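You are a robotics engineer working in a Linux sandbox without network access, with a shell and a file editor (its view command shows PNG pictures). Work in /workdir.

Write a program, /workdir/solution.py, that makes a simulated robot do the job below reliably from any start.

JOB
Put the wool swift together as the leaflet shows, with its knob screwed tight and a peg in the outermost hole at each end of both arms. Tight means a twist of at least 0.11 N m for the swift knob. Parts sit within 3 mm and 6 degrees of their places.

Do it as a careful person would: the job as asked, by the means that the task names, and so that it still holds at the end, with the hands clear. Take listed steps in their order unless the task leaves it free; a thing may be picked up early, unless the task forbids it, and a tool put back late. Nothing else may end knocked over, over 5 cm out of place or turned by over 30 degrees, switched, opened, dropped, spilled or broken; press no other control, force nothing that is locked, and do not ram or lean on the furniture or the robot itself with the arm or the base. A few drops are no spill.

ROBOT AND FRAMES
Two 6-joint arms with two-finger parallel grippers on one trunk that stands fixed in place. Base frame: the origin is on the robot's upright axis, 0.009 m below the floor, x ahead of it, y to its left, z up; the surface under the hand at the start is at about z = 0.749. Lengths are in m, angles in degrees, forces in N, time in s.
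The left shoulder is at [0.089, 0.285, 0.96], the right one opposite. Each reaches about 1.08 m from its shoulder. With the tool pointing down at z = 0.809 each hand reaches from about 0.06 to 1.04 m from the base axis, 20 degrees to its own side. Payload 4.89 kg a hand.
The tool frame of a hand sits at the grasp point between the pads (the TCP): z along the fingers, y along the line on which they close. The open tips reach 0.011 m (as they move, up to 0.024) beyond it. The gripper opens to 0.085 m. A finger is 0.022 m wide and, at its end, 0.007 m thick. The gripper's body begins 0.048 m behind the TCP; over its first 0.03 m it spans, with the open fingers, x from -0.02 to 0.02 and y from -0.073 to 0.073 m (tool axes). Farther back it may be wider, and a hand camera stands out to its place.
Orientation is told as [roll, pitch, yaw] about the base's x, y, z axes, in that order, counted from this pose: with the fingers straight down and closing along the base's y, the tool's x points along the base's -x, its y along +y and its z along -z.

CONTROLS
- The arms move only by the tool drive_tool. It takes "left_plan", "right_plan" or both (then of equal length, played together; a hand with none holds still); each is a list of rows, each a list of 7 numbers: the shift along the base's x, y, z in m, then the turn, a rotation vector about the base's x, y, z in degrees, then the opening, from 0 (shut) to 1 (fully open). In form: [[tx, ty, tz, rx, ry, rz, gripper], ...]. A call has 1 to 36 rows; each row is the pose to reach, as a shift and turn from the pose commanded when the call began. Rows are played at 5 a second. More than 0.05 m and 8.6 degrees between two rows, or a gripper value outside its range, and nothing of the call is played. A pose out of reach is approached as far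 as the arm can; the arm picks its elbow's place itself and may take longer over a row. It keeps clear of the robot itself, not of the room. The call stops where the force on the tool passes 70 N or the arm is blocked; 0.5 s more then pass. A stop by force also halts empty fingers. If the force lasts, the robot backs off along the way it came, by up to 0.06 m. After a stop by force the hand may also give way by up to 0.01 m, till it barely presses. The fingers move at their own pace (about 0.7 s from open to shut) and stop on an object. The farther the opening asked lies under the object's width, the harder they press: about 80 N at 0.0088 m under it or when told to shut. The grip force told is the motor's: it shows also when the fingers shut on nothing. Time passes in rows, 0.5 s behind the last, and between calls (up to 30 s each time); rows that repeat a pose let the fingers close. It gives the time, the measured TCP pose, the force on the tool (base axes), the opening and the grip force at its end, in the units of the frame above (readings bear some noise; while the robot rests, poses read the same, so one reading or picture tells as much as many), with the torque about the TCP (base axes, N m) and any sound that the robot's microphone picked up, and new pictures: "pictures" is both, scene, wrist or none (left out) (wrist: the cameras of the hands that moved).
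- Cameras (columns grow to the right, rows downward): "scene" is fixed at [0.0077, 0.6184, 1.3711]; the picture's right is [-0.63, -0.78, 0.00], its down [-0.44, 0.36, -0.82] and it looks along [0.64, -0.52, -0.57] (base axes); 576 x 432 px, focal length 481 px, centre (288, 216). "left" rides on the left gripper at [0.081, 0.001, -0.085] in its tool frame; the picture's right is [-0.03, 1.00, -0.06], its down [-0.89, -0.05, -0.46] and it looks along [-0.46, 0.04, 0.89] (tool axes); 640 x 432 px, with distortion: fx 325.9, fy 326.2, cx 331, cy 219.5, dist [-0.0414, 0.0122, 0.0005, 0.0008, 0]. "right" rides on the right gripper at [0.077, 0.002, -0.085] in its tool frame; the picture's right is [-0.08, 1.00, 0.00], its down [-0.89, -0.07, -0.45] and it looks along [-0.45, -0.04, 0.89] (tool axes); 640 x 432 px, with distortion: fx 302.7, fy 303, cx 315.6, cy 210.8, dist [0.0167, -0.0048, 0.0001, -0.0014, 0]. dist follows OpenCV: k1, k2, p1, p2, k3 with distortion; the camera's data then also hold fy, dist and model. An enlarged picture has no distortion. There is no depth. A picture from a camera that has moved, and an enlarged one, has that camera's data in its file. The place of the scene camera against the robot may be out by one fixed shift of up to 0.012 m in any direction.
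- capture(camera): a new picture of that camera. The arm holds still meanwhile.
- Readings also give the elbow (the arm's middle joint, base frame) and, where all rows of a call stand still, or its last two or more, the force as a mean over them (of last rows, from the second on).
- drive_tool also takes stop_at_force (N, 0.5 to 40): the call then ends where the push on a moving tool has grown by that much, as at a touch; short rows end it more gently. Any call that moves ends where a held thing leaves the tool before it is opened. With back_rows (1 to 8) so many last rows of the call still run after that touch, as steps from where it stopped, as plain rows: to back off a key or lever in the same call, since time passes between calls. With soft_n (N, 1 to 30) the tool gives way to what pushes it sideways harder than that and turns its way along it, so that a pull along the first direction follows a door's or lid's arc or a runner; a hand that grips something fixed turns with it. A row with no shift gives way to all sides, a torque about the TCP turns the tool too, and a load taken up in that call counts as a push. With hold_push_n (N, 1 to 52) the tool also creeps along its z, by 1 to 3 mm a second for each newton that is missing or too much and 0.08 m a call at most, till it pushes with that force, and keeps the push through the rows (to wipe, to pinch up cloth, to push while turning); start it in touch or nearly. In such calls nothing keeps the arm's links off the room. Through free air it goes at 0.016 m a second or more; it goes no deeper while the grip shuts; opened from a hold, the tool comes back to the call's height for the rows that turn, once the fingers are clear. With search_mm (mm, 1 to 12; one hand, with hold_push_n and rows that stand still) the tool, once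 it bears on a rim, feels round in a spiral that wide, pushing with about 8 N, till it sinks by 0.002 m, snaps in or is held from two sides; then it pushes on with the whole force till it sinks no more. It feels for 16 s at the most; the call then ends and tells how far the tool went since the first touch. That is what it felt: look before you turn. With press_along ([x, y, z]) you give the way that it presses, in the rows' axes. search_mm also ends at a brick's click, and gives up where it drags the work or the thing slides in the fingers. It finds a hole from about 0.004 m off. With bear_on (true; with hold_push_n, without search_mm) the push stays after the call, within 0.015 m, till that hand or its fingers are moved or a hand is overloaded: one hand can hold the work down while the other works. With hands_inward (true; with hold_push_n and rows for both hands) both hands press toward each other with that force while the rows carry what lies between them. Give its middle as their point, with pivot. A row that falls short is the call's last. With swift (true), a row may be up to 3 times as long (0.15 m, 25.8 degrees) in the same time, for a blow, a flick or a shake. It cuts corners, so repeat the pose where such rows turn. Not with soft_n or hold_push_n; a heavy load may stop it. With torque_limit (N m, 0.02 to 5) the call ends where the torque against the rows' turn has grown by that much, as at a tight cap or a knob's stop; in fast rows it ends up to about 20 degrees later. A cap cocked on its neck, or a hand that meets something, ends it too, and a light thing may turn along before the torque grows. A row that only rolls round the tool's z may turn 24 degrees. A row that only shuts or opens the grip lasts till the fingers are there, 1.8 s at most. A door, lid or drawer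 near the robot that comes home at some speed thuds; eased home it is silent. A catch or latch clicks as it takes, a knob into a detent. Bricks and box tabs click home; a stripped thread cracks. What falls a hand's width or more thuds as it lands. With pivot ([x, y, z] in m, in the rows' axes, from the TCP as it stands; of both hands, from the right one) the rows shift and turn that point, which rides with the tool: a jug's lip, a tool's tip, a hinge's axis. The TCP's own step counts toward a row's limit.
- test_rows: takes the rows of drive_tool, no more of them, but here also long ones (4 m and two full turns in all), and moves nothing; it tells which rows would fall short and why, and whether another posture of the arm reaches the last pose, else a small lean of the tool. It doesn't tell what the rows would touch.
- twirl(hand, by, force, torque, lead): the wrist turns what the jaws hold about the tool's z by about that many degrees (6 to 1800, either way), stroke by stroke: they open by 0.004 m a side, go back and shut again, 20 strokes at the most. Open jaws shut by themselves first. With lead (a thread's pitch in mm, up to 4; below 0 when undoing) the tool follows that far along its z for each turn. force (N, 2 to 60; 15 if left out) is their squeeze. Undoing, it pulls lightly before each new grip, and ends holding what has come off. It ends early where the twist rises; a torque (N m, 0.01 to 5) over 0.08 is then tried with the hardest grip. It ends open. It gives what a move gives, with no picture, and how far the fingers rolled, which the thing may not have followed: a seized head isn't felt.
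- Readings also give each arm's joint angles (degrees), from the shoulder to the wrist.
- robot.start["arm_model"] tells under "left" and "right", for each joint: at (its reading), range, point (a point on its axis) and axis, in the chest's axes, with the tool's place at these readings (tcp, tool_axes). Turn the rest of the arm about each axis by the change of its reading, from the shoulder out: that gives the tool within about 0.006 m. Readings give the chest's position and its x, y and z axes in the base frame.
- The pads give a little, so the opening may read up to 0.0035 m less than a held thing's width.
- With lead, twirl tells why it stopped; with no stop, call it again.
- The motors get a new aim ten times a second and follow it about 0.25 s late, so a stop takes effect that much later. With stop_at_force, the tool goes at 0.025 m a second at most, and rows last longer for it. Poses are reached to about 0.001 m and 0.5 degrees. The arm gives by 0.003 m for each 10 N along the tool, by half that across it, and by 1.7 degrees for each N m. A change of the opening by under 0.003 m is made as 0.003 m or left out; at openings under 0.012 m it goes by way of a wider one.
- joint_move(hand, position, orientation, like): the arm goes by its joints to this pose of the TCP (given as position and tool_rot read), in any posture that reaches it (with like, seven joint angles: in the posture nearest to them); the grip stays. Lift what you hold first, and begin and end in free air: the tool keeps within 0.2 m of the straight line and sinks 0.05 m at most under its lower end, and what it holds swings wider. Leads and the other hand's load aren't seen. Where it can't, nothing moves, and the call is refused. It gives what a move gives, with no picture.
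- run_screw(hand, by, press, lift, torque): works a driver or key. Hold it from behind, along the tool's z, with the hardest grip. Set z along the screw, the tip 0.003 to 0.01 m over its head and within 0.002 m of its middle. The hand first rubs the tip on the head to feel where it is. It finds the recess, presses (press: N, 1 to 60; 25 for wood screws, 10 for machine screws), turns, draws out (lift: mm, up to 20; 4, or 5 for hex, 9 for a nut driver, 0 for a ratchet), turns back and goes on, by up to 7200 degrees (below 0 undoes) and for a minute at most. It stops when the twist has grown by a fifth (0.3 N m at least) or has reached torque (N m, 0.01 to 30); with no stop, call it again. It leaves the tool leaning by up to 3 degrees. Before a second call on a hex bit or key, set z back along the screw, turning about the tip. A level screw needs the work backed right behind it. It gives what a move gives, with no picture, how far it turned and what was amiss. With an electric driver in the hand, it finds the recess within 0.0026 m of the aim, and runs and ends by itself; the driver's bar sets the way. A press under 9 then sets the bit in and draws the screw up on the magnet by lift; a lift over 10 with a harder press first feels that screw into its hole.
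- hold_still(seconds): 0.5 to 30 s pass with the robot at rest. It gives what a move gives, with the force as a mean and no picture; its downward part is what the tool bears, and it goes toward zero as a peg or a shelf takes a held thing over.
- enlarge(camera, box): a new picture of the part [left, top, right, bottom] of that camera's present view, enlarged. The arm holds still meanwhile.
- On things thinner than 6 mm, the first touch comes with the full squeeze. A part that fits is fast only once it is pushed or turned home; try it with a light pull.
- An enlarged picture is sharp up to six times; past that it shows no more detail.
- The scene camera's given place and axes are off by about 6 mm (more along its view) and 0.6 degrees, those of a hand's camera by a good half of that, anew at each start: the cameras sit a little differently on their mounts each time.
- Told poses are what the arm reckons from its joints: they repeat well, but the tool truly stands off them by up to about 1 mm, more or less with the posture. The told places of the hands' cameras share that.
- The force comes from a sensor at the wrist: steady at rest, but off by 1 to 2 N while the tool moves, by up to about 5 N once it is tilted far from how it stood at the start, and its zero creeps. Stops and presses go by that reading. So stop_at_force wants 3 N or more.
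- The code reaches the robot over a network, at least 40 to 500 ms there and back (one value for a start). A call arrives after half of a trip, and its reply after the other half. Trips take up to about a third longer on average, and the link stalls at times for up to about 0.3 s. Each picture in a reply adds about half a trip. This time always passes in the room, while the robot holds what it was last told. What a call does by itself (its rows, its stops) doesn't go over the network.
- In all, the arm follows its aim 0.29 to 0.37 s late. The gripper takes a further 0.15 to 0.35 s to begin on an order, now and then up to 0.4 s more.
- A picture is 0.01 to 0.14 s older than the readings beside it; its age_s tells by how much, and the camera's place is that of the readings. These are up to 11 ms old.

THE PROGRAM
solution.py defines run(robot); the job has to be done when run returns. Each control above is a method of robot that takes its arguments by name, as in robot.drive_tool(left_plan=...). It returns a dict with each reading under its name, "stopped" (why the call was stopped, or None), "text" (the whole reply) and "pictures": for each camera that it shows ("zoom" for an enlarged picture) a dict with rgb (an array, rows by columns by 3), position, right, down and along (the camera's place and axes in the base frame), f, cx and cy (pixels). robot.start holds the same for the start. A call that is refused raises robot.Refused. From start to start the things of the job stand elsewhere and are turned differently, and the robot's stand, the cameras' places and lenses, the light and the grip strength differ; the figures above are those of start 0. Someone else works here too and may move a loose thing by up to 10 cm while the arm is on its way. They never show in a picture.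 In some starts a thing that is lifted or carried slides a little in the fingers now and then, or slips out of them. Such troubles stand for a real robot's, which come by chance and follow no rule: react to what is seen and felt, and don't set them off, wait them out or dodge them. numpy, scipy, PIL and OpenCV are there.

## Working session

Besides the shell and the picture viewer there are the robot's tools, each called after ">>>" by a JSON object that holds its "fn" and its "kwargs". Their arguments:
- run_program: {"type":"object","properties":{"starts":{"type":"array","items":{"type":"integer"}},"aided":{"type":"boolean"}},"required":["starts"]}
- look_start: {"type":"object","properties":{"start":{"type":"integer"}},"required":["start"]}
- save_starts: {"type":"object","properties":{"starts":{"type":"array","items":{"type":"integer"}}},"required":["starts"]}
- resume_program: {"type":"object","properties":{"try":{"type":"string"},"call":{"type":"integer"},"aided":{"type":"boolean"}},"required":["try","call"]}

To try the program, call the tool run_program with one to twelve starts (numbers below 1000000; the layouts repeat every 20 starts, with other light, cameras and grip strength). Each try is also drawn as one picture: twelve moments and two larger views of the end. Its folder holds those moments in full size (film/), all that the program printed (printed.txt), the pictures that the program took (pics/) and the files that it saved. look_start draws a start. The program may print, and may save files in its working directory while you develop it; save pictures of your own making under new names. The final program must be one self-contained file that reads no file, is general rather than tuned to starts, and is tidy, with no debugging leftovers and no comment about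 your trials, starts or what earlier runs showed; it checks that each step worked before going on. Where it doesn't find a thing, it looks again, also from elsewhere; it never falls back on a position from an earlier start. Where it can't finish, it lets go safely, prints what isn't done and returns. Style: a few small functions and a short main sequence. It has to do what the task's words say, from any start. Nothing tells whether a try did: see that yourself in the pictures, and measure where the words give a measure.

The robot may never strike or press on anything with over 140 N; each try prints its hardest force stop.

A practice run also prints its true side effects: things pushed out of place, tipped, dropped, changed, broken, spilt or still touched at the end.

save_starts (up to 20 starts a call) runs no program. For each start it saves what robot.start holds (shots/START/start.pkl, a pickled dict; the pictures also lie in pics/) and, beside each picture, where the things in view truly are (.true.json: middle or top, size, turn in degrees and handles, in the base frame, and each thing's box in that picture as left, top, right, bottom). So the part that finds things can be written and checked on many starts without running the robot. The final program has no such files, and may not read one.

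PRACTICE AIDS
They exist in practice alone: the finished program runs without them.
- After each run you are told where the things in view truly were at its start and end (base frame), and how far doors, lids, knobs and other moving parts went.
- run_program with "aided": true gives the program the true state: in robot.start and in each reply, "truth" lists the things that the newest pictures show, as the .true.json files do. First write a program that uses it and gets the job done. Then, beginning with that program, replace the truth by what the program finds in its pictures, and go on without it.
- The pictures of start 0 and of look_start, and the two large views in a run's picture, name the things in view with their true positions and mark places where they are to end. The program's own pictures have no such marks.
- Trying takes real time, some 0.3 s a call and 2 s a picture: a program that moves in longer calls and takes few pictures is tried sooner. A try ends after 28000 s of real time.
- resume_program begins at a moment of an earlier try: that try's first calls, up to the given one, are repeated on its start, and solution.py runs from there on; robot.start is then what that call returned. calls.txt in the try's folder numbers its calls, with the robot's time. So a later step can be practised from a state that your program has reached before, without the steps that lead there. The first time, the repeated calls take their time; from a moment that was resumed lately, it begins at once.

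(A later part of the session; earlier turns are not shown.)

```bash
cd /workdir && cat src/e_hand.py src/f_bench.py
```

```text
# ---------------------------------------------------------------- hands

LENS = np.array([-0.08, 0.0, 0.085])    # roughly, in the tool's axes, whose z is taken to point up
WRIST = 0.242                           # behind the TCP


class Hand:
    """An arm with its gripper and camera, and the thing that it holds."""

    def __init__(self, robot, side):
        self.robot, self.side = robot, side
        self.shoulder = np.add(robot.start["arm_model"][side]["point"][0], robot.start["chest position"])
        self.sign = np.sign(self.shoulder[1])
        self.mount, self.opening, self.shut, self.held = np.zeros(6), FULL_OPENING, False, None
        self.read(robot.start)
        self.first_tool, self.first_view = self.tool, View(robot.start["pictures"][side], self.mount)

    def read(self, reply):
        pos, rot, self.width, self.force, self.torque = (np.array(reply[f"{self.side}_{name}"]) for name in (
            "position", "tool_rot", "width", "ft_force", "wrist_torque"))
        tool = Thing("tool", pos, axes(*rot))
        self.held, self.tool = self.held and self.held.moved_with(self.tool, tool), tool

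    def spare_reach(self, places):
        """How much farther out than these places the tool could go, pointing down."""
        wrist_height = places[..., 2] + WRIST - self.shoulder[2]
        return np.hypot(np.sqrt(0.817 ** 2 - wrist_height ** 2) + 0.1, 0.133) - 0.006 - span(places - self.shoulder)

    def easy_yaw(self, pos):
        """The tool's yaw at this place with the wrist in the middle of its range."""
        out = pos - self.shoulder
        return bearing(out) + self.sign * np.degrees(np.arcsin(0.133 / span(out)))

    def coordinates(self, tool):
        roll, pitch, yaw = Rotation.from_matrix(tool.rot).as_euler("xyz", degrees=True)
        middle = self.easy_yaw(tool.pos)
        return np.array([*tool.pos, roll, pitch, middle + np.clip(wrap(yaw - middle), -174, 174)])

    def drive(self, rows, **options):
        """Play rows of shifts and turns, and tell whether they were stopped."""
        plan = [[*map(float, row), 0 if self.shut else float(self.opening / FULL_OPENING)] for row in rows]
        reply = self.robot.drive_tool(**{f"{self.side}_plan": plan}, **options)
        self.read(reply)
        if self.held and (self.width < 0.7 * self.held.size[1] or "left the tool" in str(reply["stopped"])):
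            lost, self.held = self.held, None
            raise Slip(f"the {lost.kind} slipped out of the fingers")
        return bool(reply["stopped"])

    def way_to(self, tool, step):
        """The straight way to a pose, bent inwards where it would lead out of reach."""
        start, end = self.coordinates(self.tool), self.coordinates(tool)
        count = int(max(np.linalg.norm((end - start)[:3]) / step, np.linalg.norm((end - start)[3:]) / 7.5)) + 1
        way = np.linspace(start, end, count + 1)[[*range(count + 1), count]]
        out = (way[1:, :3] - self.shoulder) * (1, 1, 0)
        way[1:, :3] += out * (np.minimum(self.spare_reach(way[1:, :3]), 0) / span(out))[:, None]
        return way

    def sweep(self, tool):
        """Points that the gripper and its load pass on the way to a pose."""
        points = box_points((-0.1, -0.05, 0), (0.01, 0.05, 0), 0.02)
        if self.held:
            points = np.vstack([points, self.tool.local(self.held.bulk())])
        return np.array([row[:3] + points @ axes(*row[3:]).T for row in self.way_to(tool, 0.02)])

    def go(self, tool, step=0.04, **options):
        way = self.way_to(tool, step)
        per_call = 36 if np.ptp(way[:, 5]) < 160 else 20
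        for first in range(0, len(way) - 1, per_call):
            leg = way[first:first + per_call + 1]
            turns = Rotation.from_euler("xyz", leg[:, 3:], degrees=True)
            rows = np.hstack([leg[:, :3] - leg[0, :3], (turns * turns[0].inv()).as_rotvec(degrees=True)])
            if self.drive(rows[1:], **options):
                if "stop_at_force" not in options:
                    raise Trouble(f"the {self.side} hand was blocked")
                return True
        return False

    def feel_to(self, tool, force=5, step=0.003):
        """Move slowly to a pose, and tell whether something was touched on the way."""
        return self.go(tool, step, stop_at_force=force)

    def swing(self, angle, about, step, **options):
        """Turn about an upright axis through a point."""
        angles = np.linspace(0, angle, int(abs(angle) / step) + 2)[1:]
        pivot = ((about - self.tool.pos) * (1, 1, 0)).tolist()
        return self.drive(np.outer(angles, np.eye(6)[5]), pivot=pivot, **options)

    def aim(self, target, tolerance):
        """Shift the held thing till its lower end is over the point that target() gives.

        The arm lands a little off each time and leaves out very small moves, so each correction goes
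        by way of a step aside. Lastly it is told to be where it is, or it may yet jump on the way down.
        """
        for count in range(1, 30):
            miss = (target() - self.held.base) * (1, 1, 0)
            if span(miss) + 0.5 * MM / count < tolerance:
                self.drive([(*(miss / count - miss), 0, 0, 0)])
                return
            self.drive([(*(miss / count + (aside, 0, 0)), 0, 0, 0) for aside in (0.006, 0.006, 0, 0)])

    def shut_on(self, thing):
        """Grip a thing. The pads square it up between them, but leave its pitch as it is."""
        self.shut = True
        self.drive(np.zeros((4, 6)))
        if abs(self.width - thing.size[1]) > 4.5 * MM:
            raise Trouble(f"the fingers did not close on the {thing.kind}")
        pitch = Rotation.from_matrix(self.tool.rot.T @ thing.rot).as_rotvec(degrees=True) * (0, 1, 0)
        place = self.tool.placed(self.tool.local(thing.pos) * (1, 0, 1))
        self.held = replace(thing, pos=place, rot=self.tool.rot @ spin(pitch))

    def release(self):
        self.shut, self.held = False, None
        self.drive(np.zeros((4, 6)))

    def bringing(self, goal):
        """The tool's pose that brings the held thing to the goal."""
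        return self.tool.moved_with(self.held, goal)

    def rise(self, z):
        if self.tool.pos[2] < z - 0.003:
            self.go(self.tool.raised(z - self.tool.pos[2]), 0.025)

    def park(self):
        home = Thing("tool", np.array([0.42, 0.6 * self.sign, 1.08]), np.eye(3))
        if np.linalg.norm(home.pos - self.tool.pos) > 0.02:
            self.rise(1.03)
            self.go(home)

    def look(self, thing):
        """A close-up of a thing."""
        frames = {"spindle": (0, 15), "peg": (50, 35), "fallen peg": (8, 65), **dict.fromkeys(BARS, (8, 50))}
        depth, radius = frames.get(thing.kind, (8, 35))
        point = self.first_tool.placed(self.tool.local(thing.placed(-depth * MM * UP)))
        middle = np.array(self.first_view.rgb.shape[1::-1]) / 2
        half = middle * np.clip(radius * self.first_view.pixels_per_mm(point) / middle[1], 1 / 6, 1)
        centre = np.clip(self.first_view.project(point), half, 2 * middle - half)
        box = [int(value) for value in (*(centre - half), *(centre + half))]
        return View(self.robot.enlarge(camera=self.side, box=box)["pictures"]["zoom"], self.mount)

    def overview(self):
        """The camera's whole picture, down to where the fingers begin."""
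        view = View(self.robot.capture(camera=self.side)["pictures"][self.side], self.mount)
        tips = self.tool.placed(np.array([(-0.012, y, -0.015) for y in (-0.05, 0.05)]))
        view.rgb = view.rgb[:int(view.project(tips)[:, 1].min())]
        return view


def grip_pose(thing):
    """The tool as it holds a thing across its y axis."""
    tip_height = {"washer": -1, "spacer": 12, "knob": 4.5}.get(thing.kind, 3.5) * MM
    height = -12 * MM if thing.kind == "peg" else FINGER_TIP + tip_height - thing.size[2]
    return Thing("tool", thing.placed(np.array([43 * (thing.kind in BARS) * thing.mm, 0, height])), thing.rot)


def gripper_bulk(tool, thing):
    """Points that fill the gripper as it is opened round a thing, the camera with its line of sight, and the wrist."""
    half = thing.size[1] / 2 + FINGER_GAP
    boxes = [((-0.011, -half - 0.008, -FINGER_TIP), (0.011, half + 0.008, 0.014)),
             ((-0.015, -half - 0.026, 0.02), (0.015, half + 0.026, 0.048)),
             ((-0.02, -0.07, 0.055), (0.02, 0.07, 0.08)), ((-0.11, -0.03, 0.068), (-0.06, 0.03, 0.09)),
             ((-0.038, -0.04, 0.1), (0.038, 0.04, 0.18)), ((-0.08, -0.11, 0.22), (0.08, 0.11, 0.26))]
    points = tool.placed(np.concatenate([box_points(low, high, 0.011) for low, high in boxes]))
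    return np.concatenate([points, np.linspace(thing.pos, tool.placed(LENS), 12)])


def viewpoint(point, rot, distance, side):
    """A tool pose from which the camera sees a point past the fingers, from that far above it."""
    return Thing("tool", point + rot @ (np.array([-0.3, side, 1]) * distance - LENS), rot)


def calibrate(hand, end):
    """Find how the camera sits on the hand from looks at an arm's end, and return that end."""
    views, pixels, values = [], [], np.zeros(9)

    def misses(trial):
        hand.mount[:] = trial[:6]
        hole = end.pos + trial[6:] * MM
        gaps = [(view.project(hole) - pixel) / view.pixels_per_mm(hole) for view, pixel in zip(views, pixels)]
        return np.concatenate([np.ravel(gaps) / 0.12, trial / (4, 4, 4, 0.4, 0.4, 0.4, 8, 8, 8)])
    for roll, yaw, distance, side in ((0, 0, 0.42, 0), (0, 0, 0.27, 0.6), (-25, 0, 0.29, 0), (0, 85, 0.24, 0),
                                      (0, 0, 0.23, 0), (0, -85, 0.24, 0), (25, 0, 0.29, 0), (0, 0, 0.27, -0.6)):
        guess = replace(end, pos=end.pos + values[6:] * MM)
        hand.go(viewpoint(guess.pos, axes(roll, 0, yaw), distance, side))
        views.append(hand.look(guess))
        pixels.append(views[-1].project(measure(views[-1:], guess, shift=(6, 6, 0), turn=(0, 0, 1), scale=2).pos))
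        values = least_squares(misses, values).x
    if abs(misses(values)[:-9]).max() > 10:
        hand.mount[:] = 0
        raise Trouble("the looks at an arm's end did not agree")
    return measure(views, guess, shift=(1, 1, 1), turn=(0, 0, 1), scale=2)


# ---------------------------------------------------------------- what lies where

class Bench:
    """The hands, the table, the things on it, and the parts that are already in the swift."""

    def __init__(self, robot):
        self.hands = [Hand(robot, "left"), Hand(robot, "right")]
        self.swift, self.loose, self.mistaken, self.tight = [], [], [], False
        self.level = self.scale = self.map = self.clutter = self.room = self.taken_from = None

    @property
    def spindle(self):
        return self.swift[0].beside("spindle", z=SIZES["spindle"][2])

    def lying(self, *kinds):
        return [thing for thing in self.loose if thing.kind in kinds]

    def forget(self, thing):
        self.loose = [other for other in self.loose if other is not thing]

    def shift_swift(self, before, after, first=0):
        self.swift[first:] = [part.moved_with(before, after) for part in self.swift[first:]]

    def find(self, kind):
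        """The best match on the map, in reach, that is neither a known thing nor an earlier mistake."""
        places = self.map.busy
        reach = np.max([hand.spare_reach(places + self.level * UP) for hand in self.hands], 0)
        if not np.any(reach > -0.05):
            raise Trouble(f"no {kind} was seen")
        known = [thing for thing in self.swift + self.loose if thing.kind != "washer rest" or "washer" not in kind]
        known += [thing for thing in self.mistaken if thing.kind == kind]
        scales = [self.scale] if self.scale else np.arange(0.88, 1.14, 0.015)
        thing = self.map.find(kind, places[reach > -0.05], scales, known)
        return thing.beside(kind, z=WASHER_POST * (kind == "washer"))


def overviews(hands, aside):
    """Pictures of the whole table."""
    views = []
    for hand in hands:
        hand.park()
    for hand in hands:
        for x, y, pitch in ((0.46, 0.45, 6), (0.46, 0.15, 6), (0.62, 0.15, 0),
                            (0.76, 0.15, -14), (0.76, 0.45, -14), (0.62, 0.45, 0)):
            hand.go(Thing("tool", np.array([x, y * hand.sign + aside, 1.14]), axes(0, pitch, 0)))
            views.append(hand.overview())
        hand.park()
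    return views


def take_bearings(bench, views):
    """Calibrate both cameras, which also gives the table's height and the kit's scale."""
    bench.level = parts_level(views) - 0.01
    bench.map = TableMap(views, bench.level)
    bench.loose = []
    for kind in ARMS:
        bench.loose.append(bench.find(kind))
    ends, seen = [end for arm in bench.loose for end in arm_ends(arm)], []
    for hand in bench.hands:
        seen.append(calibrate(hand, min(ends, key=lambda end: abs(hand.spare_reach(end.pos) - 0.3))))
        hand.park()
    bench.level, bench.scale = np.mean([(end.base[2], end.scale) for end in seen], 0)


def find_parts(bench):
    """Find the parts that are not yet in the swift, and what they stand on. The plainest come first."""
    order = (*ARMS, *FEET, "peg block", "washer", "spacer", "knob")
    for kind in sorted((*STACK[len(bench.swift):], "peg block"), key=order.index):
        bench.loose.append(bench.find(kind))
        if len(bench.lying("washer")) == 2 and not bench.lying("washer rest"):
            one, other = (washer.pos for washer in bench.lying("washer"))
            rest = Thing("washer rest", (one + other) / 2, spin(bearing(one - other) * UP), bench.scale)
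            bench.loose.append(rest.standing_at(bench.level))
    block = bench.lying("peg block")[0]
    bench.loose += [block.beside("peg", x, SIZES["peg"][2]).turned(30) for x in (-75, -25, 25, 75)]


def follow_arms(bench, views):
    """Find how far the arms on the swift have turned."""
    arms = [part for part in bench.swift if part.kind in ARMS]
    if arms:
        found = TableMap(views, arms[0].base[2]).find("lower arm", arms[0].pos * [(1, 1, 0)], [bench.scale])
        turned = arms[0].turned(wrap(found.yaw - arms[0].yaw, 180 / len(arms)))
        bench.shift_swift(arms[0], turned, STACK.index("lower arm"))


def survey(bench, aside):
    """Map the table anew. The pictures are taken so far aside from their usual places."""
    views = overviews(bench.hands, aside)
    if not bench.scale:
        take_bearings(bench, views)
    bench.map, bench.loose = TableMap(views, bench.level), bench.lying("washer rest")
    if len(bench.swift) == 1:
        bench.swift.clear()
    follow_arms(bench, views)
    find_parts(bench)
    bench.mistaken.clear()
    bench.clutter = bench.map.clutter(bench.swift + bench.loose)
    bench.room = np.minimum(cKDTree(bench.clutter[:, :2]).query(GRID[..., :2], distance_upper_bound=0.3)[0], 0.3)


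def arm_ends(arm):
    return [arm.turned(angle).beside("arm end", PEG_CIRCLE) for angle in (0, 180)]


# ---------------------------------------------------------------- planning

def ways_round(thing):
    """The turns of a thing that make no difference to it and suit the fingers."""
    step = {"spacer": 15, "washer": 15, "knob": 45}.get(thing.kind, 180)
    return map(thing.turned, range(0, 360, step))


def strain(hand, tool):
    """How awkward a pose is for the arm and its wrist. Leaning towards the shoulder brings the forearm low."""
    spare = hand.spare_reach(tool.placed(WRIST * UP) + (0.03 - WRIST) * UP)
    wrist = abs(wrap(tool.yaw - hand.easy_yaw(tool.pos)))
    inward = -tool.rot[:, 2] @ heading(hand.easy_yaw(tool.pos))
    return max(0, 2 - 200 * spare) ** 2 + max(0, wrist - 155) - spare + wrist / 300 + 5 * max(0, inward)


def awkwardness(bench, part):
    """A function that rates a hand's hold on the part, in some pose, by the room round it and the strain."""
    others = [thing.bulk() for thing in bench.swift + bench.loose if thing is not part]
    obstacles = cKDTree(np.concatenate([bench.clutter, *others]))

    def cost(hand, pose, tool=None):
        tool = tool or grip_pose(pose)
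        gaps = obstacles.query(gripper_bulk(tool, pose), distance_upper_bound=0.02)[0]
        return np.sum(np.clip(1 - gaps / 0.02, 0, 1) ** 3) + strain(hand, tool)
    return cost


def plan_grip(bench, part, seat=None):
    """The hand, and the ways round, in which a part is best taken and put on its seat."""
    cost = awkwardness(bench, part)
    plans = [(hand, *(min(ways_round(pose), key=partial(cost, hand)) for pose in (part, seat or part)))
             for hand in bench.hands]
    return min(plans, key=lambda plan: sum(cost(plan[0], way) for way in plan[1:]))


def seats(foot):
    """The place of each part of the stack, given the spindle foot."""
    tops = np.cumsum([SIZES[kind][2] * (kind not in (*FEET, "upper arm")) for kind in STACK])
    turns = {"cross foot": 90, "lower arm": 45, "upper arm": 135}
    return [foot.beside(kind, z=top).turned(turns.get(kind, 0)) for kind, top in zip(STACK, tops)]


def margins(bar):
    """The things that must not lie under or beside this bar of the swift, with the extra room that they need."""
    if bar.kind in ARMS:
        wanted = {"upper arm": 0.005, "washer": 0.035, "knob": 0.035, "peg": 0.018}
    else:
        wanted = dict.fromkeys((*STACK[2:], "washer rest", "peg block"), 0) | {"cross foot": 0.008, "knob": 0.01}
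    return {kind: margin for kind, margin in wanted.items() if kind != bar.kind and bar.kind in BARS}


def lack(room):
    """A cost that rises steeply as the room to spare runs out. Moving a part costs about 1."""
    return np.exp(2 - room / 0.006)


def crowding(room, places, bar):
    """For each place, the lack of room round the bar if it lay there."""
    axis = np.linspace(-0.5, 0.5, 25)[:, None] * (bar.size[0] - bar.size[1] / 2, 0, 0)
    return lack(on_map(room, places, axis, bar.yaw).min(1) - bar.size[1] / 2)


def best_pose(bench, part, hands, cost):
    """The pose of a part on the table that costs least, of those in reach of the hands."""
    places = np.vstack([part.pos, GRID[::4, ::4][bench.map.inland[::4, ::4] > 0.03] + part.pos[2] * UP])
    spare = np.min([hand.spare_reach(places + 0.15 * UP) for hand in hands], 0)
    places, spare, turns = places[spare > 0], spare[spare > 0], np.arange(-90, 90, 5)
    way = span(places - part.pos) + abs(turns[:, None]) / 500
    costs = [cost(places, part.turned(turn)) for turn in turns] + lack(spare - 0.03) + way + (way > 0)
    turn, place = np.unravel_index(np.argmin(costs), costs.shape)
    if costs.min() > 300:
        raise Trouble(f"there is no room for the {part.kind}")
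    return replace(part.turned(turns[turn]), pos=places[place])


def choose_site(bench, foot):
    """A pose for the spindle foot with room for the swift, its holes in reach and few parts in the way."""
    rooms = {thing: thing.distance(GRID) for thing in bench.loose}
    hand = max(bench.hands, key=lambda each: each.spare_reach(bench.lying("peg block")[0].pos))

    def costs(places, pose):
        yield crowding(np.min([rooms[peg] for peg in bench.lying("peg")], 0) - 0.09, places, pose.beside("knob"))
        for bar in seats(pose):
            for thing in bench.lying(*margins(bar)):
                cost = crowding(rooms[thing] - margins(bar)[thing.kind], places, bar)
                yield np.minimum(cost, 1) if thing.kind in (*BARS, "spacer", "knob") else cost
            if bar.kind in FEET:
                yield crowding(np.minimum(bench.room, bench.map.inland + 0.015), places, bar)
            if bar.kind in ARMS:
                yield crowding(bench.room - 0.01, places, bar)
                yield from (lack(hand.spare_reach(places + end.raised(0.11).pos - pose.pos)) for end in arm_ends(bar))
    return best_pose(bench, foot, bench.hands, lambda places, pose: sum(costs(places, pose)))


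def in_the_way(bench, seat):
    return [thing for thing in bench.lying(*margins(seat)) if thing.kind in STACK
            and crowding(thing.distance(GRID) - margins(seat)[thing.kind], seat.pos[None], seat)[0] > 1.5]


def free_place(bench, part, hand, site):
    """The nearest pose for a part that is clear of all things and of the swift that is to stand on the site."""
    rooms = [thing.distance(GRID) - 0.01 for thing in bench.loose + bench.swift if thing is not part]
    rooms += [thing.distance(GRID) - 0.06 for thing in bench.lying("peg")]
    rooms += [bar.distance(GRID) - margins(bar)[part.kind] for bar in seats(site) if part.kind in margins(bar)]
    room = np.min([bench.room - 0.05, bench.map.inland + 0.005, *rooms], 0)
    return best_pose(bench, part, [hand], lambda places, pose: crowding(room, places, pose))


def open_place(bench, hand):
    """The place on the table where this hand has most room to lean."""
    places = GRID + bench.level * UP
    rooms = [thing.distance(places) - (thing.pos[2] - bench.level) for thing in bench.loose + bench.swift]
    rooms += [bench.room - 0.18, bench.map.inland - 0.04, hand.spare_reach(places) - 0.15]
    return places.reshape(-1, 3)[np.argmax(np.min(rooms, 0))]
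```

```bash
cd /workdir && cat src/g_handling.py src/g_zfallen.py
```

```text
# ---------------------------------------------------------------- handling parts

# Shifts (mm) along and across the fingers and turns (degrees) to try where a part catches.
WIGGLES = [(0, 0, 0), (0.5, 0, 0.7), (-0.5, 0, -0.7), (0, 0.5, 1.4), (0, -0.5, -1.4),
           (1.1, 0, 0), (-1.1, 0, 0), (0, 1.1, 0), (0, -1.1, 0)]


def travel(bench, hand, pose, ray=UP):
    """Move to where a ray from a pose is high enough to pass over the kit, and if need be over the leaflet."""
    for other in bench.hands:
        if other is not hand:
            other.park()
    hang = np.linalg.norm(hand.tool.pos - hand.held.base) + 0.01 if hand.held else FINGER_TIP
    for top in (max(thing.pos[2] for thing in bench.loose + bench.swift), bench.level + 0.25):
        goal = replace(pose, pos=pose.pos + ray * (top + hang + 0.02 - pose.pos[2]))
        if on_map(bench.room, np.zeros((1, 3)), hand.sweep(goal)[:, ::3].reshape(-1, 3), 0).min() > 0.02:
            break
    hand.rise(goal.pos[2])
    hand.go(goal)


def descend(hand, pose):
    if hand.feel_to(pose, step=0.005):
        raise Trouble(f"the {hand.side} hand met something on its way down")


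def side_view(bench, hand, thing, yaw, side):
    near, far = (viewpoint(thing.pos, spin(yaw * UP), distance, 0.3 * side) for distance in (0, 1))
    travel(bench, hand, near, far.pos - near.pos)
    return hand.look(thing)


def side_views(bench, hand, thing, yaw):
    """Two close-ups of a thing, which together also tell its height."""
    return [side_view(bench, hand, thing, yaw, side) for side in (-1, 1)]


def yaw_doubt(thing):
    """How far a thing may be turned from where it is expected, as far as that shows."""
    return 0, 0, 15 if thing.kind == "knob" else 1.5 * (thing.kind in BARS)


def look_alikes(kind):
    return next(kinds for kinds in (FEET, ARMS, [kind]) if kind in kinds)


def resting(bench, part, place, tilt, yaw):
    """The part as it rests on the table with its middle over a place and its top tilted away from the yaw."""
    part = replace(part, rot=axes(0, -tilt, yaw))
    part = replace(part, pos=part.pos + place - part.middle)
    return part.raised(bench.level - part.bulk()[:, 2].min())


def identify(bench, thing, seat=None):
    """Measure a thing that the map shows, and tell it from its twin. None if it is not there."""
    hand, way, _ = plan_grip(bench, thing, seat)
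    views = side_views(bench, hand, thing, way.yaw)
    guesses = [replace(thing, kind=kind) for kind in look_alikes(thing.kind)]
    if thing.kind in ("washer", "knob"):
        guesses.append(resting(bench, thing, thing.pos, 180 * (thing.kind == "knob"), 0))
    part, support = best_fit(views, guesses, shift=(5 if thing.kind in STACK else 8, 4, 1), turn=yaw_doubt(thing))
    bench.forget(thing)
    if support < (0.35 if part.kind in BARS else 0.43) or part.tilt > 90:
        bench.mistaken += [thing] * (thing.kind in STACK)
        return None
    for twin in bench.lying(part.kind):
        twin.kind = thing.kind
    bench.loose.append(part)
    return part


def locate(bench, kind, seat=None):
    """The loose part of this kind that lies nearest to the swift."""
    def rank(thing):
        return thing.kind != kind, min((other.distance(thing.pos) for other in bench.swift), default=0)
    for thing in sorted(bench.lying(*look_alikes(kind)), key=rank):
        part = identify(bench, thing, seat)
        if part and part.kind == kind:
            return part
    return recover(bench, kind)


def reach_round(bench, hand, part):
    """Bring the open fingers round a part, making sure that it is still there. Returns it as last seen."""
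    tool = grip_pose(part)
    hand.opening = part.size[1] + 2 * FINGER_GAP
    travel(bench, hand, tool)
    descend(hand, tool.raised(part.pos[2] + FINGER_TIP + 0.012 - tool.pos[2]))
    part = measure([hand.look(part)], part, shift=(2, 2, 0), turn=yaw_doubt(part))
    descend(hand, grip_pose(part))
    return part


def fetch(bench, part, seat):
    """Take a loose part. Returns the hand that holds it, and the seat turned to suit that hand."""
    hand, way, seat = plan_grip(bench, part, seat)
    hand.shut_on(reach_round(bench, hand, way))
    bench.forget(part)
    bench.taken_from = hand.held
    return hand, seat


def check_hold(hand):
    """Measure how the part sits in the fingers. It counts as having slid only if that fits clearly better."""
    part, views = hand.held, [hand.look(hand.held)]
    firm, support = fit(part, views, (2, 0.5, 1), (0.5, 1.5 * (part.kind not in BARS), 0.3))
    sunk = [part.raised(-depth) for depth in (0, 0.01, 0.02) if depth < part.size[2]]
    slid, rival = best_fit(views, sunk, shift=(7, 0.5, 6), turn=(0.5, 7, 0.3))
    hand.held = (part, firm, slid)[np.argmax([0.3, support, rival - 0.12])]


def poise(hand, entry):
    """Bring the held part, however it sits in the fingers, to a little above the pose in which it enters its place."""
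    descend(hand, hand.bringing(entry.raised(0.03)))
    check_hold(hand)
    descend(hand, hand.bringing(entry.raised(0.012)))


def lower(hand, z):
    """Lower the held part till it rests, and tell whether its lower end got down to the height z."""
    gap, before = hand.held.base[2] - z, np.inf
    with suppress(Slip):
        while 2.5 * MM < gap < before - 2 * MM:
            hand.feel_to(hand.tool.raised(-gap - 5 * MM))
            gap, before = hand.held.base[2] - z, gap
    return gap < 5 * MM or not hand.held


def put(bench, hand, seat, z):
    """Lower the held part on to its seat, over or into something that begins at the height z."""
    travel(bench, hand, hand.bringing(seat))
    for x, y, turn in WIGGLES:
        entry = seat.standing_at(z).changed(np.array([x, y, 0, 0, 0, turn, 0]))
        poise(hand, entry)
        hand.aim(lambda: entry.base, 0.55 * MM)
        if lower(hand, seat.base[2]):
            return
        hand.rise(hand.bringing(entry).pos[2] + 0.03)
    raise Trouble(f"the {seat.kind} did not go down to its place")


def set_down(bench, hand, place):
    """Put the held part on the table, or back on its rest."""
    put(bench, hand, place, place.base[2] + (TENON * place.mm if place.kind == "peg" else 0.003))
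    hand.release()
    bench.loose.append(place)


def clear_way(bench, seat, site):
    """Set aside the parts that lie where a bar of the swift has to go."""
    for thing in in_the_way(bench, seat):
        part = identify(bench, thing)
        if not part:
            raise Trouble(f"the {thing.kind} is no longer where it was")
        set_down(bench, *fetch(bench, part, free_place(bench, part, plan_grip(bench, part)[0], site)))


def let_go(bench):
    """Put back what a hand still holds, or failing that lay it down where it is, and open the fingers."""
    for hand in bench.hands:
        if hand.held:
            with suppress(Trouble):
                set_down(bench, hand, bench.taken_from)
        if hand.held:
            lower(hand, bench.level)
        hand.release()



# ---------------------------------------------------------------- fallen parts

def find_fallen(bench, hand, spot):
    """The round part that lies at a spot on the map, whichever way up. None if there is none."""
    views = side_views(bench, hand, spot, hand.easy_yaw(spot.pos))
    part = replace(spot, kind=spot.kind.split()[-1])
    guesses = [resting(bench, part, spot.pos, tilt, spot.yaw + yaw) for tilt in TILTS[part.kind]
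               for yaw in range(0, 360, 30 if tilt % 180 and part.kind != "peg" else 180)]
    part, _ = best_fit(views, guesses, shift=(6, 6, 6), turn=np.add((6, 6, 0), yaw_doubt(part)))
    part, support = fit(part, views, shift=(1, 1, 1), turn=np.add((2, 2, 0), yaw_doubt(part)))
    return part if support > 0.48 else None


def leaning_grips(bench, part, lean):
    """The poses in which the tool can hold a fallen part, leaning so far to its camera's side and the part's top."""
    rot = axes(0, -lean, bearing(part.rot[:, 1]) - 90)
    for along in ((25,) if lean else (25, 0, -25)) if part.kind == "peg" else (0,):
        tool = Thing("tool", part.middle + along * part.mm * part.rot[:, 2] + 0.016 * rot[:, 2], rot)
        yield tool.raised(max(0, bench.level + 2.5 * MM - gripper_bulk(tool, part)[:, 2].min()))


def take_fallen(bench, hand, part, lean):
    """Grip a fallen part across its axis. The finger tips may come down on what it lies on."""
    part = replace(part, rot=axes(0, -part.tilt, bearing(-part.rot[:, 2])))
    tool = min(leaning_grips(bench, part, lean), key=partial(awkwardness(bench, part), hand, part))
    tippy = [thing.bulk() for thing in bench.swift if thing.kind in (*ARMS, "peg")]
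    if tippy and cKDTree(np.concatenate(tippy)).query(gripper_bulk(tool, part)[:-12])[0].min() < 0.005:
        raise Trouble(f"the fallen {part.kind} lies too close to the swift")
    hand.opening = part.size[1] + 2 * FINGER_GAP
    travel(bench, hand, tool)
    descend(hand, tool.raised(0.012))
    if hand.feel_to(tool):
        hand.go(hand.tool.raised(0.004))
    hand.shut_on(part)
    bench.taken_from = hand.held


def tip_over(bench, hand, tilt):
    """Lay the held part down at an open place with this tilt, and see how it has come to rest."""
    cost, place = awkwardness(bench, None), open_place(bench, hand)
    goal = min((resting(bench, hand.held, place, tilt, yaw) for yaw in range(0, 360, 15)), key=lambda pose: sum(
        cost(hand, pose, tool) for tool in (hand.bringing(pose), *leaning_grips(bench, pose, LEAN))))
    travel(bench, hand, hand.bringing(goal))
    hand.feel_to(hand.bringing(goal), step=0.005)
    hand.release()
    return find_fallen(bench, hand, Thing(f"fallen {goal.kind}", goal.middle, hand.tool.upright().rot, goal.scale))


def put_in_block(bench, hand):
    """Stand the held peg in a hole at one end of the block."""
    cost, block = awkwardness(bench, None), bench.lying("peg block")[0]

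    def seats_in(end):
        return [end.beside("peg", z=SIZES["peg"][2]).turned(angle) for angle in range(0, 360, 15)]

    def rating(seat):
        return cost(hand, seat, hand.bringing(seat))
    end = min((block.turned(angle).beside("block end", 75) for angle in (0, 180)),
              key=lambda end: min(map(rating, seats_in(end))))
    end = measure(side_views(bench, hand, end, hand.easy_yaw(end.pos)), end, shift=(6, 6, 1), turn=(0, 0, 2))
    set_down(bench, hand, min(seats_in(end), key=rating))
    return identify(bench, bench.loose[-1])


def stand_up(bench, hand, part):
    """Get a fallen part upright. The hand can lean only one way where it lies, so it is moved to an open place."""
    kind = part.kind
    for lean in (0, LEAN, LEAN, LEAN):
        if part and part.tilt > 6:
            take_fallen(bench, hand, part, lean)
            if kind != "peg":
                part = tip_over(bench, hand, max(0, part.tilt - lean - (90 - LEAN)))
            else:
                part = put_in_block(bench, hand) if lean else tip_over(bench, hand, 90)
    if not part or part.tilt > 6:
        raise Trouble(f"the fallen {kind} could not be stood up")
    bench.forget(part)
    bench.loose.append(part.upright())
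    return bench.loose[-1]


def recover(bench, kind):
    """Look for a part of this kind that has fallen over, and stand it up."""
    for _ in range(2 * (kind in TILTS)):
        spot = bench.find(f"fallen {kind}")
        hand = plan_grip(bench, spot, bench.lying("peg block")[0] if kind == "peg" else None)[0]
        if part := find_fallen(bench, hand, spot):
            return stand_up(bench, hand, part)
        bench.mistaken.append(spot)
    raise Trouble(f"no {kind} was seen")
```

```bash
cd /workdir && cat src/h_job.py src/z_debug.py
```

```text
# ---------------------------------------------------------------- the job

def seesaw(bench, thing, way):
    """The poses of a thing on an arm's end as a peg's weight tips that end down (1) or up (-1)."""
    hub = bench.swift[STACK.index("lower arm")]
    axis = way * heading(bearing(thing.pos - hub.pos) + 90)
    return [thing.moved_with(hub, replace(hub, rot=spin(angle * axis) @ hub.rot)) for angle in (0, 1.6, 3.2)]


def inspect(bench, seat, hand):
    """The part that sits on this seat, as measured in close-ups from one side or, failing that, another."""
    poses, sway = (seesaw(bench, seat, 1), 8) if seat.kind == "peg" else ([seat], 3)
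    for yaw in (seat.yaw, hand.easy_yaw(seat.pos) + 60):
        part, support = best_fit(side_views(bench, hand, seat, yaw), poses, shift=(sway, sway, 2), turn=yaw_doubt(seat))
        if support > 0.35 and any(abs(part.pos[2] - pose.pos[2]) < 3 * MM for pose in poses):
            return part
    raise Trouble(f"the {seat.kind} does not sit in its place")


def set_up_foot(bench):
    """Stand the spindle foot where there is room for the whole swift."""
    locate(bench, "lower arm")
    foot = locate(bench, "spindle foot")
    site = choose_site(bench, foot)
    clear_way(bench, site, site)
    if not np.allclose(site.placed(np.eye(3)), foot.placed(np.eye(3))):
        hand, site = fetch(bench, foot, site)
        put(bench, hand, site, bench.level + 0.003)
        hand.release()
        foot = inspect(bench, site, hand)
    bench.forget(foot)
    bench.swift.append(foot)


def next_seat(bench):
    seat = seats(bench.swift[0])[len(bench.swift)]
    if seat.kind == "knob":
        return seat.standing_at(bench.spindle.pos[2] - 4 * MM)
    return replace(seat, rot=bench.swift[-1].turned(90).rot) if seat.kind == "upper arm" else seat


def wound_back(hand, knob):
    """The knob, turned so that the hand on it has a whole stroke ahead."""
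    return knob.turned(hand.easy_yaw(knob.pos) + 162 - knob.yaw)


def stroke(hand):
    """Turn the held knob as far as the wrist goes, and tell whether it is tight. The push keeps the feet still."""
    resisted = any(hand.swing(-157.5, hand.held.pos, 4.5, hold_push_n=20, torque_limit=0.08) for _ in range(2))
    for _ in range(8 * resisted):
        if hand.torque[2] < TIGHT:
            hand.swing(-3, hand.held.pos, 0.8, hold_push_n=20)
    tight = hand.torque[2] >= TIGHT
    hand.drive(np.zeros((5, 6)), hold_push_n=2)
    return tight


def add_part(bench):
    """Put the next part of the stack on the spindle."""
    seat = next_seat(bench)
    part = locate(bench, seat.kind, seat)
    clear_way(bench, seat, bench.swift[0])
    hand, seat = fetch(bench, part, seat)
    if seat.kind == "knob":
        seat = wound_back(hand, seat)
    tip = measure(side_views(bench, hand, bench.spindle, seat.yaw), bench.spindle, shift=(3, 3, 0.7))
    seat = seat.moved_with(bench.spindle, tip)
    bench.shift_swift(bench.spindle, tip)
    put(bench, hand, seat, tip.pos[2])
    if seat.kind == "knob" and hand.held:
        stroke(hand)
    hand.release()
    bench.swift.append(inspect(bench, seat, hand))


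def tighten(bench):
    """Screw the knob down stroke by stroke."""
    hand, knob, _ = plan_grip(bench, bench.swift[-1])
    knob = wound_back(hand, reach_round(bench, hand, knob))
    for _ in range(12):
        hand.go(grip_pose(knob))
        hand.shut_on(knob)
        tight = stroke(hand)
        knob = replace(knob, pos=hand.held.pos * (1, 1, 0) + (knob.pos[2] - PITCH * 315 / 360) * UP)
        hand.release()
        if tight:
            break
    else:
        raise Trouble("the knob did not come tight")
    bench.swift[-1] = inspect(bench, seats(bench.swift[0])[-1], hand)
    bench.tight = True


def find_end(bench, hand, level_end, yaw):
    """An arm's end as it is now. Its height comes from two looks along the arm, between which it may swing."""
    views = side_views(bench, hand, level_end, yaw)
    first, end = (measure([view], *seesaw(bench, level_end, -1), least=0.6, shift=(4, 15, 1), turn=(0, 0, 5))
                  for view in views)
    ways = np.column_stack([views[1].eye - end.pos, views[0].eye - first.pos, end.rot[:, 1]])
    hole = end.pos + ways[:, 0] * np.linalg.solve(ways, first.pos - end.pos)[0]
    slope = np.degrees((hole - level_end.pos)[2] / (PEG_CIRCLE * end.mm))
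    return replace(end, pos=hole, rot=axes(0, -slope, end.yaw))


def sight(hand, end):
    """Measure the held peg's tip and the arm's end under it in one picture."""
    views = [hand.look(end.raised(0.02))]
    hand.held = measure(views, hand.held, shift=(0.5, 0.5, 0))
    return measure(views, end, shift=(1.5, 2, 1), turn=(0, 0, 0.5))


def enters(hand, end):
    """Sink the held peg's tip and tell whether it is in the hole. On the rim it tips the arm with hardly any force."""
    hand.feel_to(hand.tool.raised(end.pos[2] - 3.5 * MM - hand.held.base[2]), step=0.0015)
    return fit(end, [hand.look(end.raised(0.02))], (0.3, 0.3, 3))[0].pos[2] > end.pos[2] - 1.5 * MM


def set_peg(bench, level_end):
    """Stand a peg in the outermost hole at this end of an arm, which the peg opposite may have raised."""
    seat = level_end.beside("peg", z=SIZES["peg"][2]).turned(90)
    hand, seat = fetch(bench, locate(bench, "peg", seat), seat)
    end = find_end(bench, hand, level_end, seat.yaw)
    seat.pos = np.array([*end.pos[:2], min(end.pos[2], level_end.pos[2] + 2 * MM) + seat.size[2]])
    travel(bench, hand, hand.bringing(seat))
    bench.swift.append(seat)
    for across in (0, 0, 0.4, -0.4, 0.8, -0.8):
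        poise(hand, seat.standing_at(end.pos[2]))
        end = sight(hand, end)
        hand.aim(lambda: sight(hand, end).placed(np.array([0, across * MM, 0])), 0.3 * MM)
        if enters(hand, end):
            hand.feel_to(hand.tool.raised(seat.pos[2] + MM - hand.held.pos[2]), step=0.0015)
            hand.release()
            return
        hand.go(hand.tool.raised(0.02), 0.002)
    raise Trouble("a peg did not go into its hole")


def empty_ends(bench):
    """The ends of the arms that have no peg. Pegs that were set earlier are looked at again."""
    for peg in bench.swift[len(STACK):]:
        try:
            inspect(bench, peg, plan_grip(bench, peg)[0])
        except Trouble:
            bench.swift.remove(peg)
    ends = [end for arm in bench.swift[::-1] if arm.kind in ARMS for end in arm_ends(arm)]
    return [end for end in ends if all(peg.distance(end.pos) > 0.05 for peg in bench.swift[len(STACK):])]


def assemble(bench):
    """Do whatever is left of the job."""
    if not bench.swift:
        set_up_foot(bench)
    while len(bench.swift) < len(STACK):
        add_part(bench)
    if not bench.tight:
        tighten(bench)
    while ends := empty_ends(bench):
        for end in ends:
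            set_peg(bench, end)


def run(robot):
    bench = Bench(robot)
    for aside in (0, 0.04, -0.04, 0.02, -0.02, 0.06, -0.06, 0):
        try:
            survey(bench, aside)
            assemble(bench)
            break
        except (Trouble, robot.Refused) as trouble:
            print(f"Trouble: {trouble}.")
            let_go(bench)
    else:
        steps = [f"fit the {kind}" for kind in STACK[len(bench.swift):]] + ["tighten the knob"] * (not bench.tight)
        print("Not done:", *steps, "set all four pegs", sep="\n- ")
    for hand in bench.hands:
        hand.park()
    for hand in bench.hands:
        hand.go(hand.first_tool)


# ================================================================ development only
import pickle, time, traceback
np.set_printoptions(precision=4, suppress=True, linewidth=200)
_log = open("log.txt", "w"); _rec = {"fits": [], "surveys": []}
def log(*a): print(*a, file=_log, flush=True)
def _meta(v): return ({k: x for k, x in v.picture.items() if k != "rgb"}, v.mount.copy(), len(v.rgb))
def _t(t): return (t.kind, t.pos.copy(), t.rot.copy(), t.scale)
_fit = fit
def fit(thing, views, *a, **kw):
    kw.update(zip(("shift", "turn", "scale"), a))
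    t, q = _fit(thing, views, **kw)
    log("  FIT %d %s n=%d q=%.2f" % (len(_rec["fits"]), thing.kind, len(views), q), t.pos, "d", np.round(thing.local(t.pos) * 1000, 1),
        "r", np.round(Rotation.from_matrix(thing.rot.T @ t.rot).as_rotvec(degrees=True), 1), "yaw %.1f s %.3f" % (t.yaw, t.scale))
    _rec["fits"].append((_t(thing), [_meta(v) for v in views], kw, _t(t), q, traceback.extract_stack()[-2].name))
    return t, q
_drive = Hand.drive
def _logged_drive(self, rows, **kw):
    try: return _drive(self, rows, **kw)
    finally:
        r = self.reply
        log("%4d %6.1f %s n=%d" % (self.robot.calls, r["time_s"], self.side[0], len(rows)), self.tool.pos, r[self.side + "_tool_rot"], "w%.1f" % (self.width * 1000), "F", self.force, "Tz", self.torque[2],
            {k: v for k, v in kw.items() if k != "pivot"} or "", (r["stopped"] or "")[:110])
Hand.drive = _logged_drive
_read = Hand.read
def _kept_read(self, reply): self.reply = reply; _read(self, reply)
Hand.read = _kept_read
_map_init = TableMap.__init__
def _kept_map(self, views, z): _rec["surveys"].append(([_meta(v) for v in views], z)); _map_init(self, views, z)
TableMap.__init__ = _kept_map
_find = TableMap.find
def _logged_find(self, kind, *a):
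    t = _find(self, kind, *a); log("  MAP", kind, t.pos, "yaw %.0f score %.2f" % (t.yaw, self.score)); return t
TableMap.find = _logged_find
_calibrate = calibrate
def calibrate(hand, hole):
    p = _calibrate(hand, hole); log("CAL", hand.side, hand.mount, p.pos, p.scale); return p
class _Counted:
    def __init__(self, robot): self.r, self.calls, self.start, self.Refused = robot, 0, robot.start, robot.Refused
    def __getattr__(self, name):
        def call(**kw):
            self.calls += 1
            r = getattr(self.r, name)(**kw)
            for t in r.get("truth") or []:
                line = (t["name"], t["centre"], t["yaw"], t["tilt"], t["foot_top_z"])
                if str(line) not in _truths: _truths.add(str(line)); log("      TRUTH", *line)
            for k in r:
                if "sound" in k or "heard" in k: log("   SOUND", r[k]); print(self.calls, "sound", r[k])
            return r
        return call
_truths = set()
def _traced(name):
    f = globals()[name]
    def g(bench, *a, **kw):
        log("==", name, *[getattr(x, "kind", getattr(x, "side", x)) for x in a], "call", bench.hands[0].robot.calls)
        if name in ("add_part", "set_peg", "straighten_arms"):
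            _rec.setdefault("states", {})[bench.hands[0].robot.calls] = (name, bench.level, bench.scale, [h.mount.copy() for h in bench.hands], [_t(t) for t in bench.swift], [_t(t) for t in bench.loose])
        try: return f(bench, *a, **kw)
        except Trouble as t: log("!! TROUBLE in", name, t); raise
    globals()[name] = g
for _n in "survey locate fetch set_down put tighten inspect check_pegs set_peg add_part let_go set_up_foot stand_up take_fallen tip_over put_in_block find_fallen".split():
    if _n in globals(): _traced(_n)
_run = run
def run(robot):
    t0 = time.time(); robot = _Counted(robot)
    try: _run(robot)
    except Exception as e: print("CRASH", repr(e)[:300], [(f.name, f.lineno) for f in traceback.extract_tb(e.__traceback__)][1:]); log(traceback.format_exc())
    finally:
        pickle.dump(_rec, open("rec.pkl", "wb")); print("calls", robot.calls, "real %.0f s" % (time.time() - t0), "cpu %.0f" % time.process_time())
```

```bash
cd /workdir && cat work/dev.py work/show.py work/pics.py work/ed.py work/drop_hook.py build.sh; grep -n "FIT 11[0-5] \|TROUBLE" runs/040_start5015/log.txt | head -40
```

```text
import json,glob,os,sys,pickle,time
from PIL import Image
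for f in sorted(glob.glob('/workdir/src/[a-y]_*.py')): exec(compile(open(f).read(),f,'exec'))
np.set_printoptions(precision=4,suppress=True,linewidth=160)
def load(path,mount=None):
    p=json.load(open(path[:-4]+'.json')); p={k:(np.array(v) if isinstance(v,list) else v) for k,v in p.items()}
    p['rgb']=np.array(Image.open(path).convert('RGB')); return View(p,np.zeros(6) if mount is None else mount)
def overlay(view,*things,gain=1):
    im=np.clip(255*(view.rgb/255.)**(1/gain),0,255).astype(np.uint8).copy()
    for t,c in zip(things,[(255,255,0),(255,0,255),(0,255,255)]):
        for p in outline(t,view)[0]: cv2.circle(im,tuple(int(round(x*8)) for x in p),9,c,-1,cv2.LINE_AA,3)
    return im
def sheet(ims,name,cols=3,w=640):
    ims=[cv2.resize(i,(w,w*435//640),interpolation=cv2.INTER_AREA) for i in ims]
    while len(ims)%cols: ims.append(ims[0]*0)
    Image.fromarray(np.vstack([np.hstack(ims[i:i+cols]) for i in range(0,len(ims),cols)])).save('/workdir/work/'+name+'.png')
class Rec:
    def __init__(s,run):
        s.run=glob.glob('/workdir/runs/'+run)[0] if not run.startswith('/') else run
        s.r=pickle.load(open(s.run+'/rec.pkl','rb')); s.idx={}
        for f in sorted(glob.glob(s.run+'/pics/*.json')):
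            if f.endswith('true.json'): continue
            j=json.load(open(f)); s.idx[s.key(j)]=f[:-5]+'.png'
    def key(s,j): return tuple(np.round([*j['position'],*j['along'],j['cx'],j['cy'],j.get('age_s',0)],4))
    def view(s,m):
        v=load(s.idx[s.key(m[0])],m[1].copy()); v.rgb=v.rgb[:m[2]]; return v
    def fit(s,i):
        g,vs,kw,t,q,who=s.r['fits'][i]; return Thing(*g),[s.view(m) for m in vs],kw,Thing(*t),q
    def survey(s,i=-1):
        vs,z=s.r['surveys'][i]; return [s.view(m) for m in vs],z
def label(im,t): cv2.putText(im,t,(8,30),0,0.9,(0,255,255),2); return im
exec(open('/workdir/work/dev.py').read())
ims=[]; cols=int(os.environ.get('C',4)); w=int(os.environ.get('W',480))
for a in sys.argv[1:]:
    if '_' in a: R=Rec(a); continue
    g,vs,kw,t,q=R.fit(int(a))
    if os.environ.get('REFIT'): t,q=fit(g,vs,**kw)
    ims+=[label(overlay(v,*([] if os.environ.get('RAW') else [t]),gain=1.4),'%s %s %.2f'%(a,t.kind,q)) for v in vs]
sheet(ims,'o',cols,w)
exec(open('/workdir/work/dev.py').read())
ims=[]
for a in sys.argv[1:]:
    if '_' in a: run=a; continue
    for f in sorted(glob.glob('/workdir/runs/%s/pics/%03d_*.png'%(run,int(a)))):
        im=np.array(Image.open(f).convert('RGB'))[::-1,::-1]; ims.append(label(np.clip(255*(im/255.)**0.75,0,255).astype(np.uint8).copy(),a))
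sheet(ims,'o',int(os.environ.get('C',4)),int(os.environ.get('W',400)))
def sub(p,*pairs):
    p='/workdir/src/'+p; s=open(p).read()
    for a,b in pairs:
        if isinstance(a,tuple):
            i=s.index(a[0]); j=s.index(a[1],i) if a[1] else len(s); s=s[:i]+b+s[j:]
        else:
            assert s.count(a)==1,(p,a,s.count(a)); s=s.replace(a,b)
    open(p,'w').write(s)
_rise = Hand.rise
def _dropping_rise(self, z):
    if self.held and self.held.kind in _drops and traceback.extract_stack()[-2].name == "travel" and self.held.rot[2, 2] > 0.9:
        _drops.remove(self.held.kind); kind = self.held.kind; rng = np.random.default_rng(int(self.tool.pos[0] * 1e4))
        self.go(self.tool.changed(np.array([*rng.normal(size=2), rng.uniform(50, 110), 0, 0, 0, 0])), 0.025)
        self.release(); print("(dropped %s)" % kind)
        raise Slip(f"the {kind} slipped out of the fingers")
    _rise(self, z)
Hand.rise = _dropping_rise
cd /workdir; cat src/[a-y]_*.py src/z_debug.py > solution.py; python -c "import ast;ast.parse(open('solution.py').read())"; wc -l solution.py
172:!! TROUBLE in add_part the cross foot slipped out of the fingers
687:!! TROUBLE in set_peg the peg slipped out of the fingers
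717:  FIT 110 peg n=2 q=0.91 [ 0.5674 -0.4822  0.8681] d [ 0.8 -0.  -0.3] r [0. 0. 0.] yaw 83.7 s 1.030
721:  FIT 111 peg n=1 q=0.91 [ 0.5677 -0.4822  0.8681] d [0.  0.2 0. ] r [0. 0. 0.] yaw -96.3 s 1.030
733:  FIT 112 arm end n=1 q=0.39 [ 0.8451 -0.0803  0.8246] d [1.3 0.  0. ] r [ 0.   0.  -0.2] yaw -9.7 s 1.030
734:  FIT 113 arm end n=1 q=0.40 [ 0.8445 -0.0824  0.83  ] d [ 1.1 -2.1 -0.1] r [-0.   0.  -0.7] yaw -10.1 s 1.030
735:  FIT 114 arm end n=1 q=0.39 [ 0.8441 -0.0845  0.8355] d [ 1.2 -4.3 -0. ] r [-0.   0.  -1.4] yaw -10.9 s 1.030
736:!! TROUBLE in set_peg the arm end was not seen where it should be
747:  FIT 115 peg n=1 q=0.78 [ 0.5687 -0.4824  0.9136] d [-0.   0.6 -0.2] r [-0.3  0.  -0. ] yaw -96.7 s 1.030
804:!! TROUBLE in set_peg the arm end was not seen where it should be
866:!! TROUBLE in set_peg the peg slipped out of the fingers
917:!! TROUBLE in set_peg the arm end was not seen where it should be
995:!! TROUBLE in set_peg the arm end was not seen where it should be
1073:!! TROUBLE in set_peg the arm end was not seen where it should be
```

```bash
cd /workdir && python work/show.py 040_start5015 112 114
```

```text
(no output)
```

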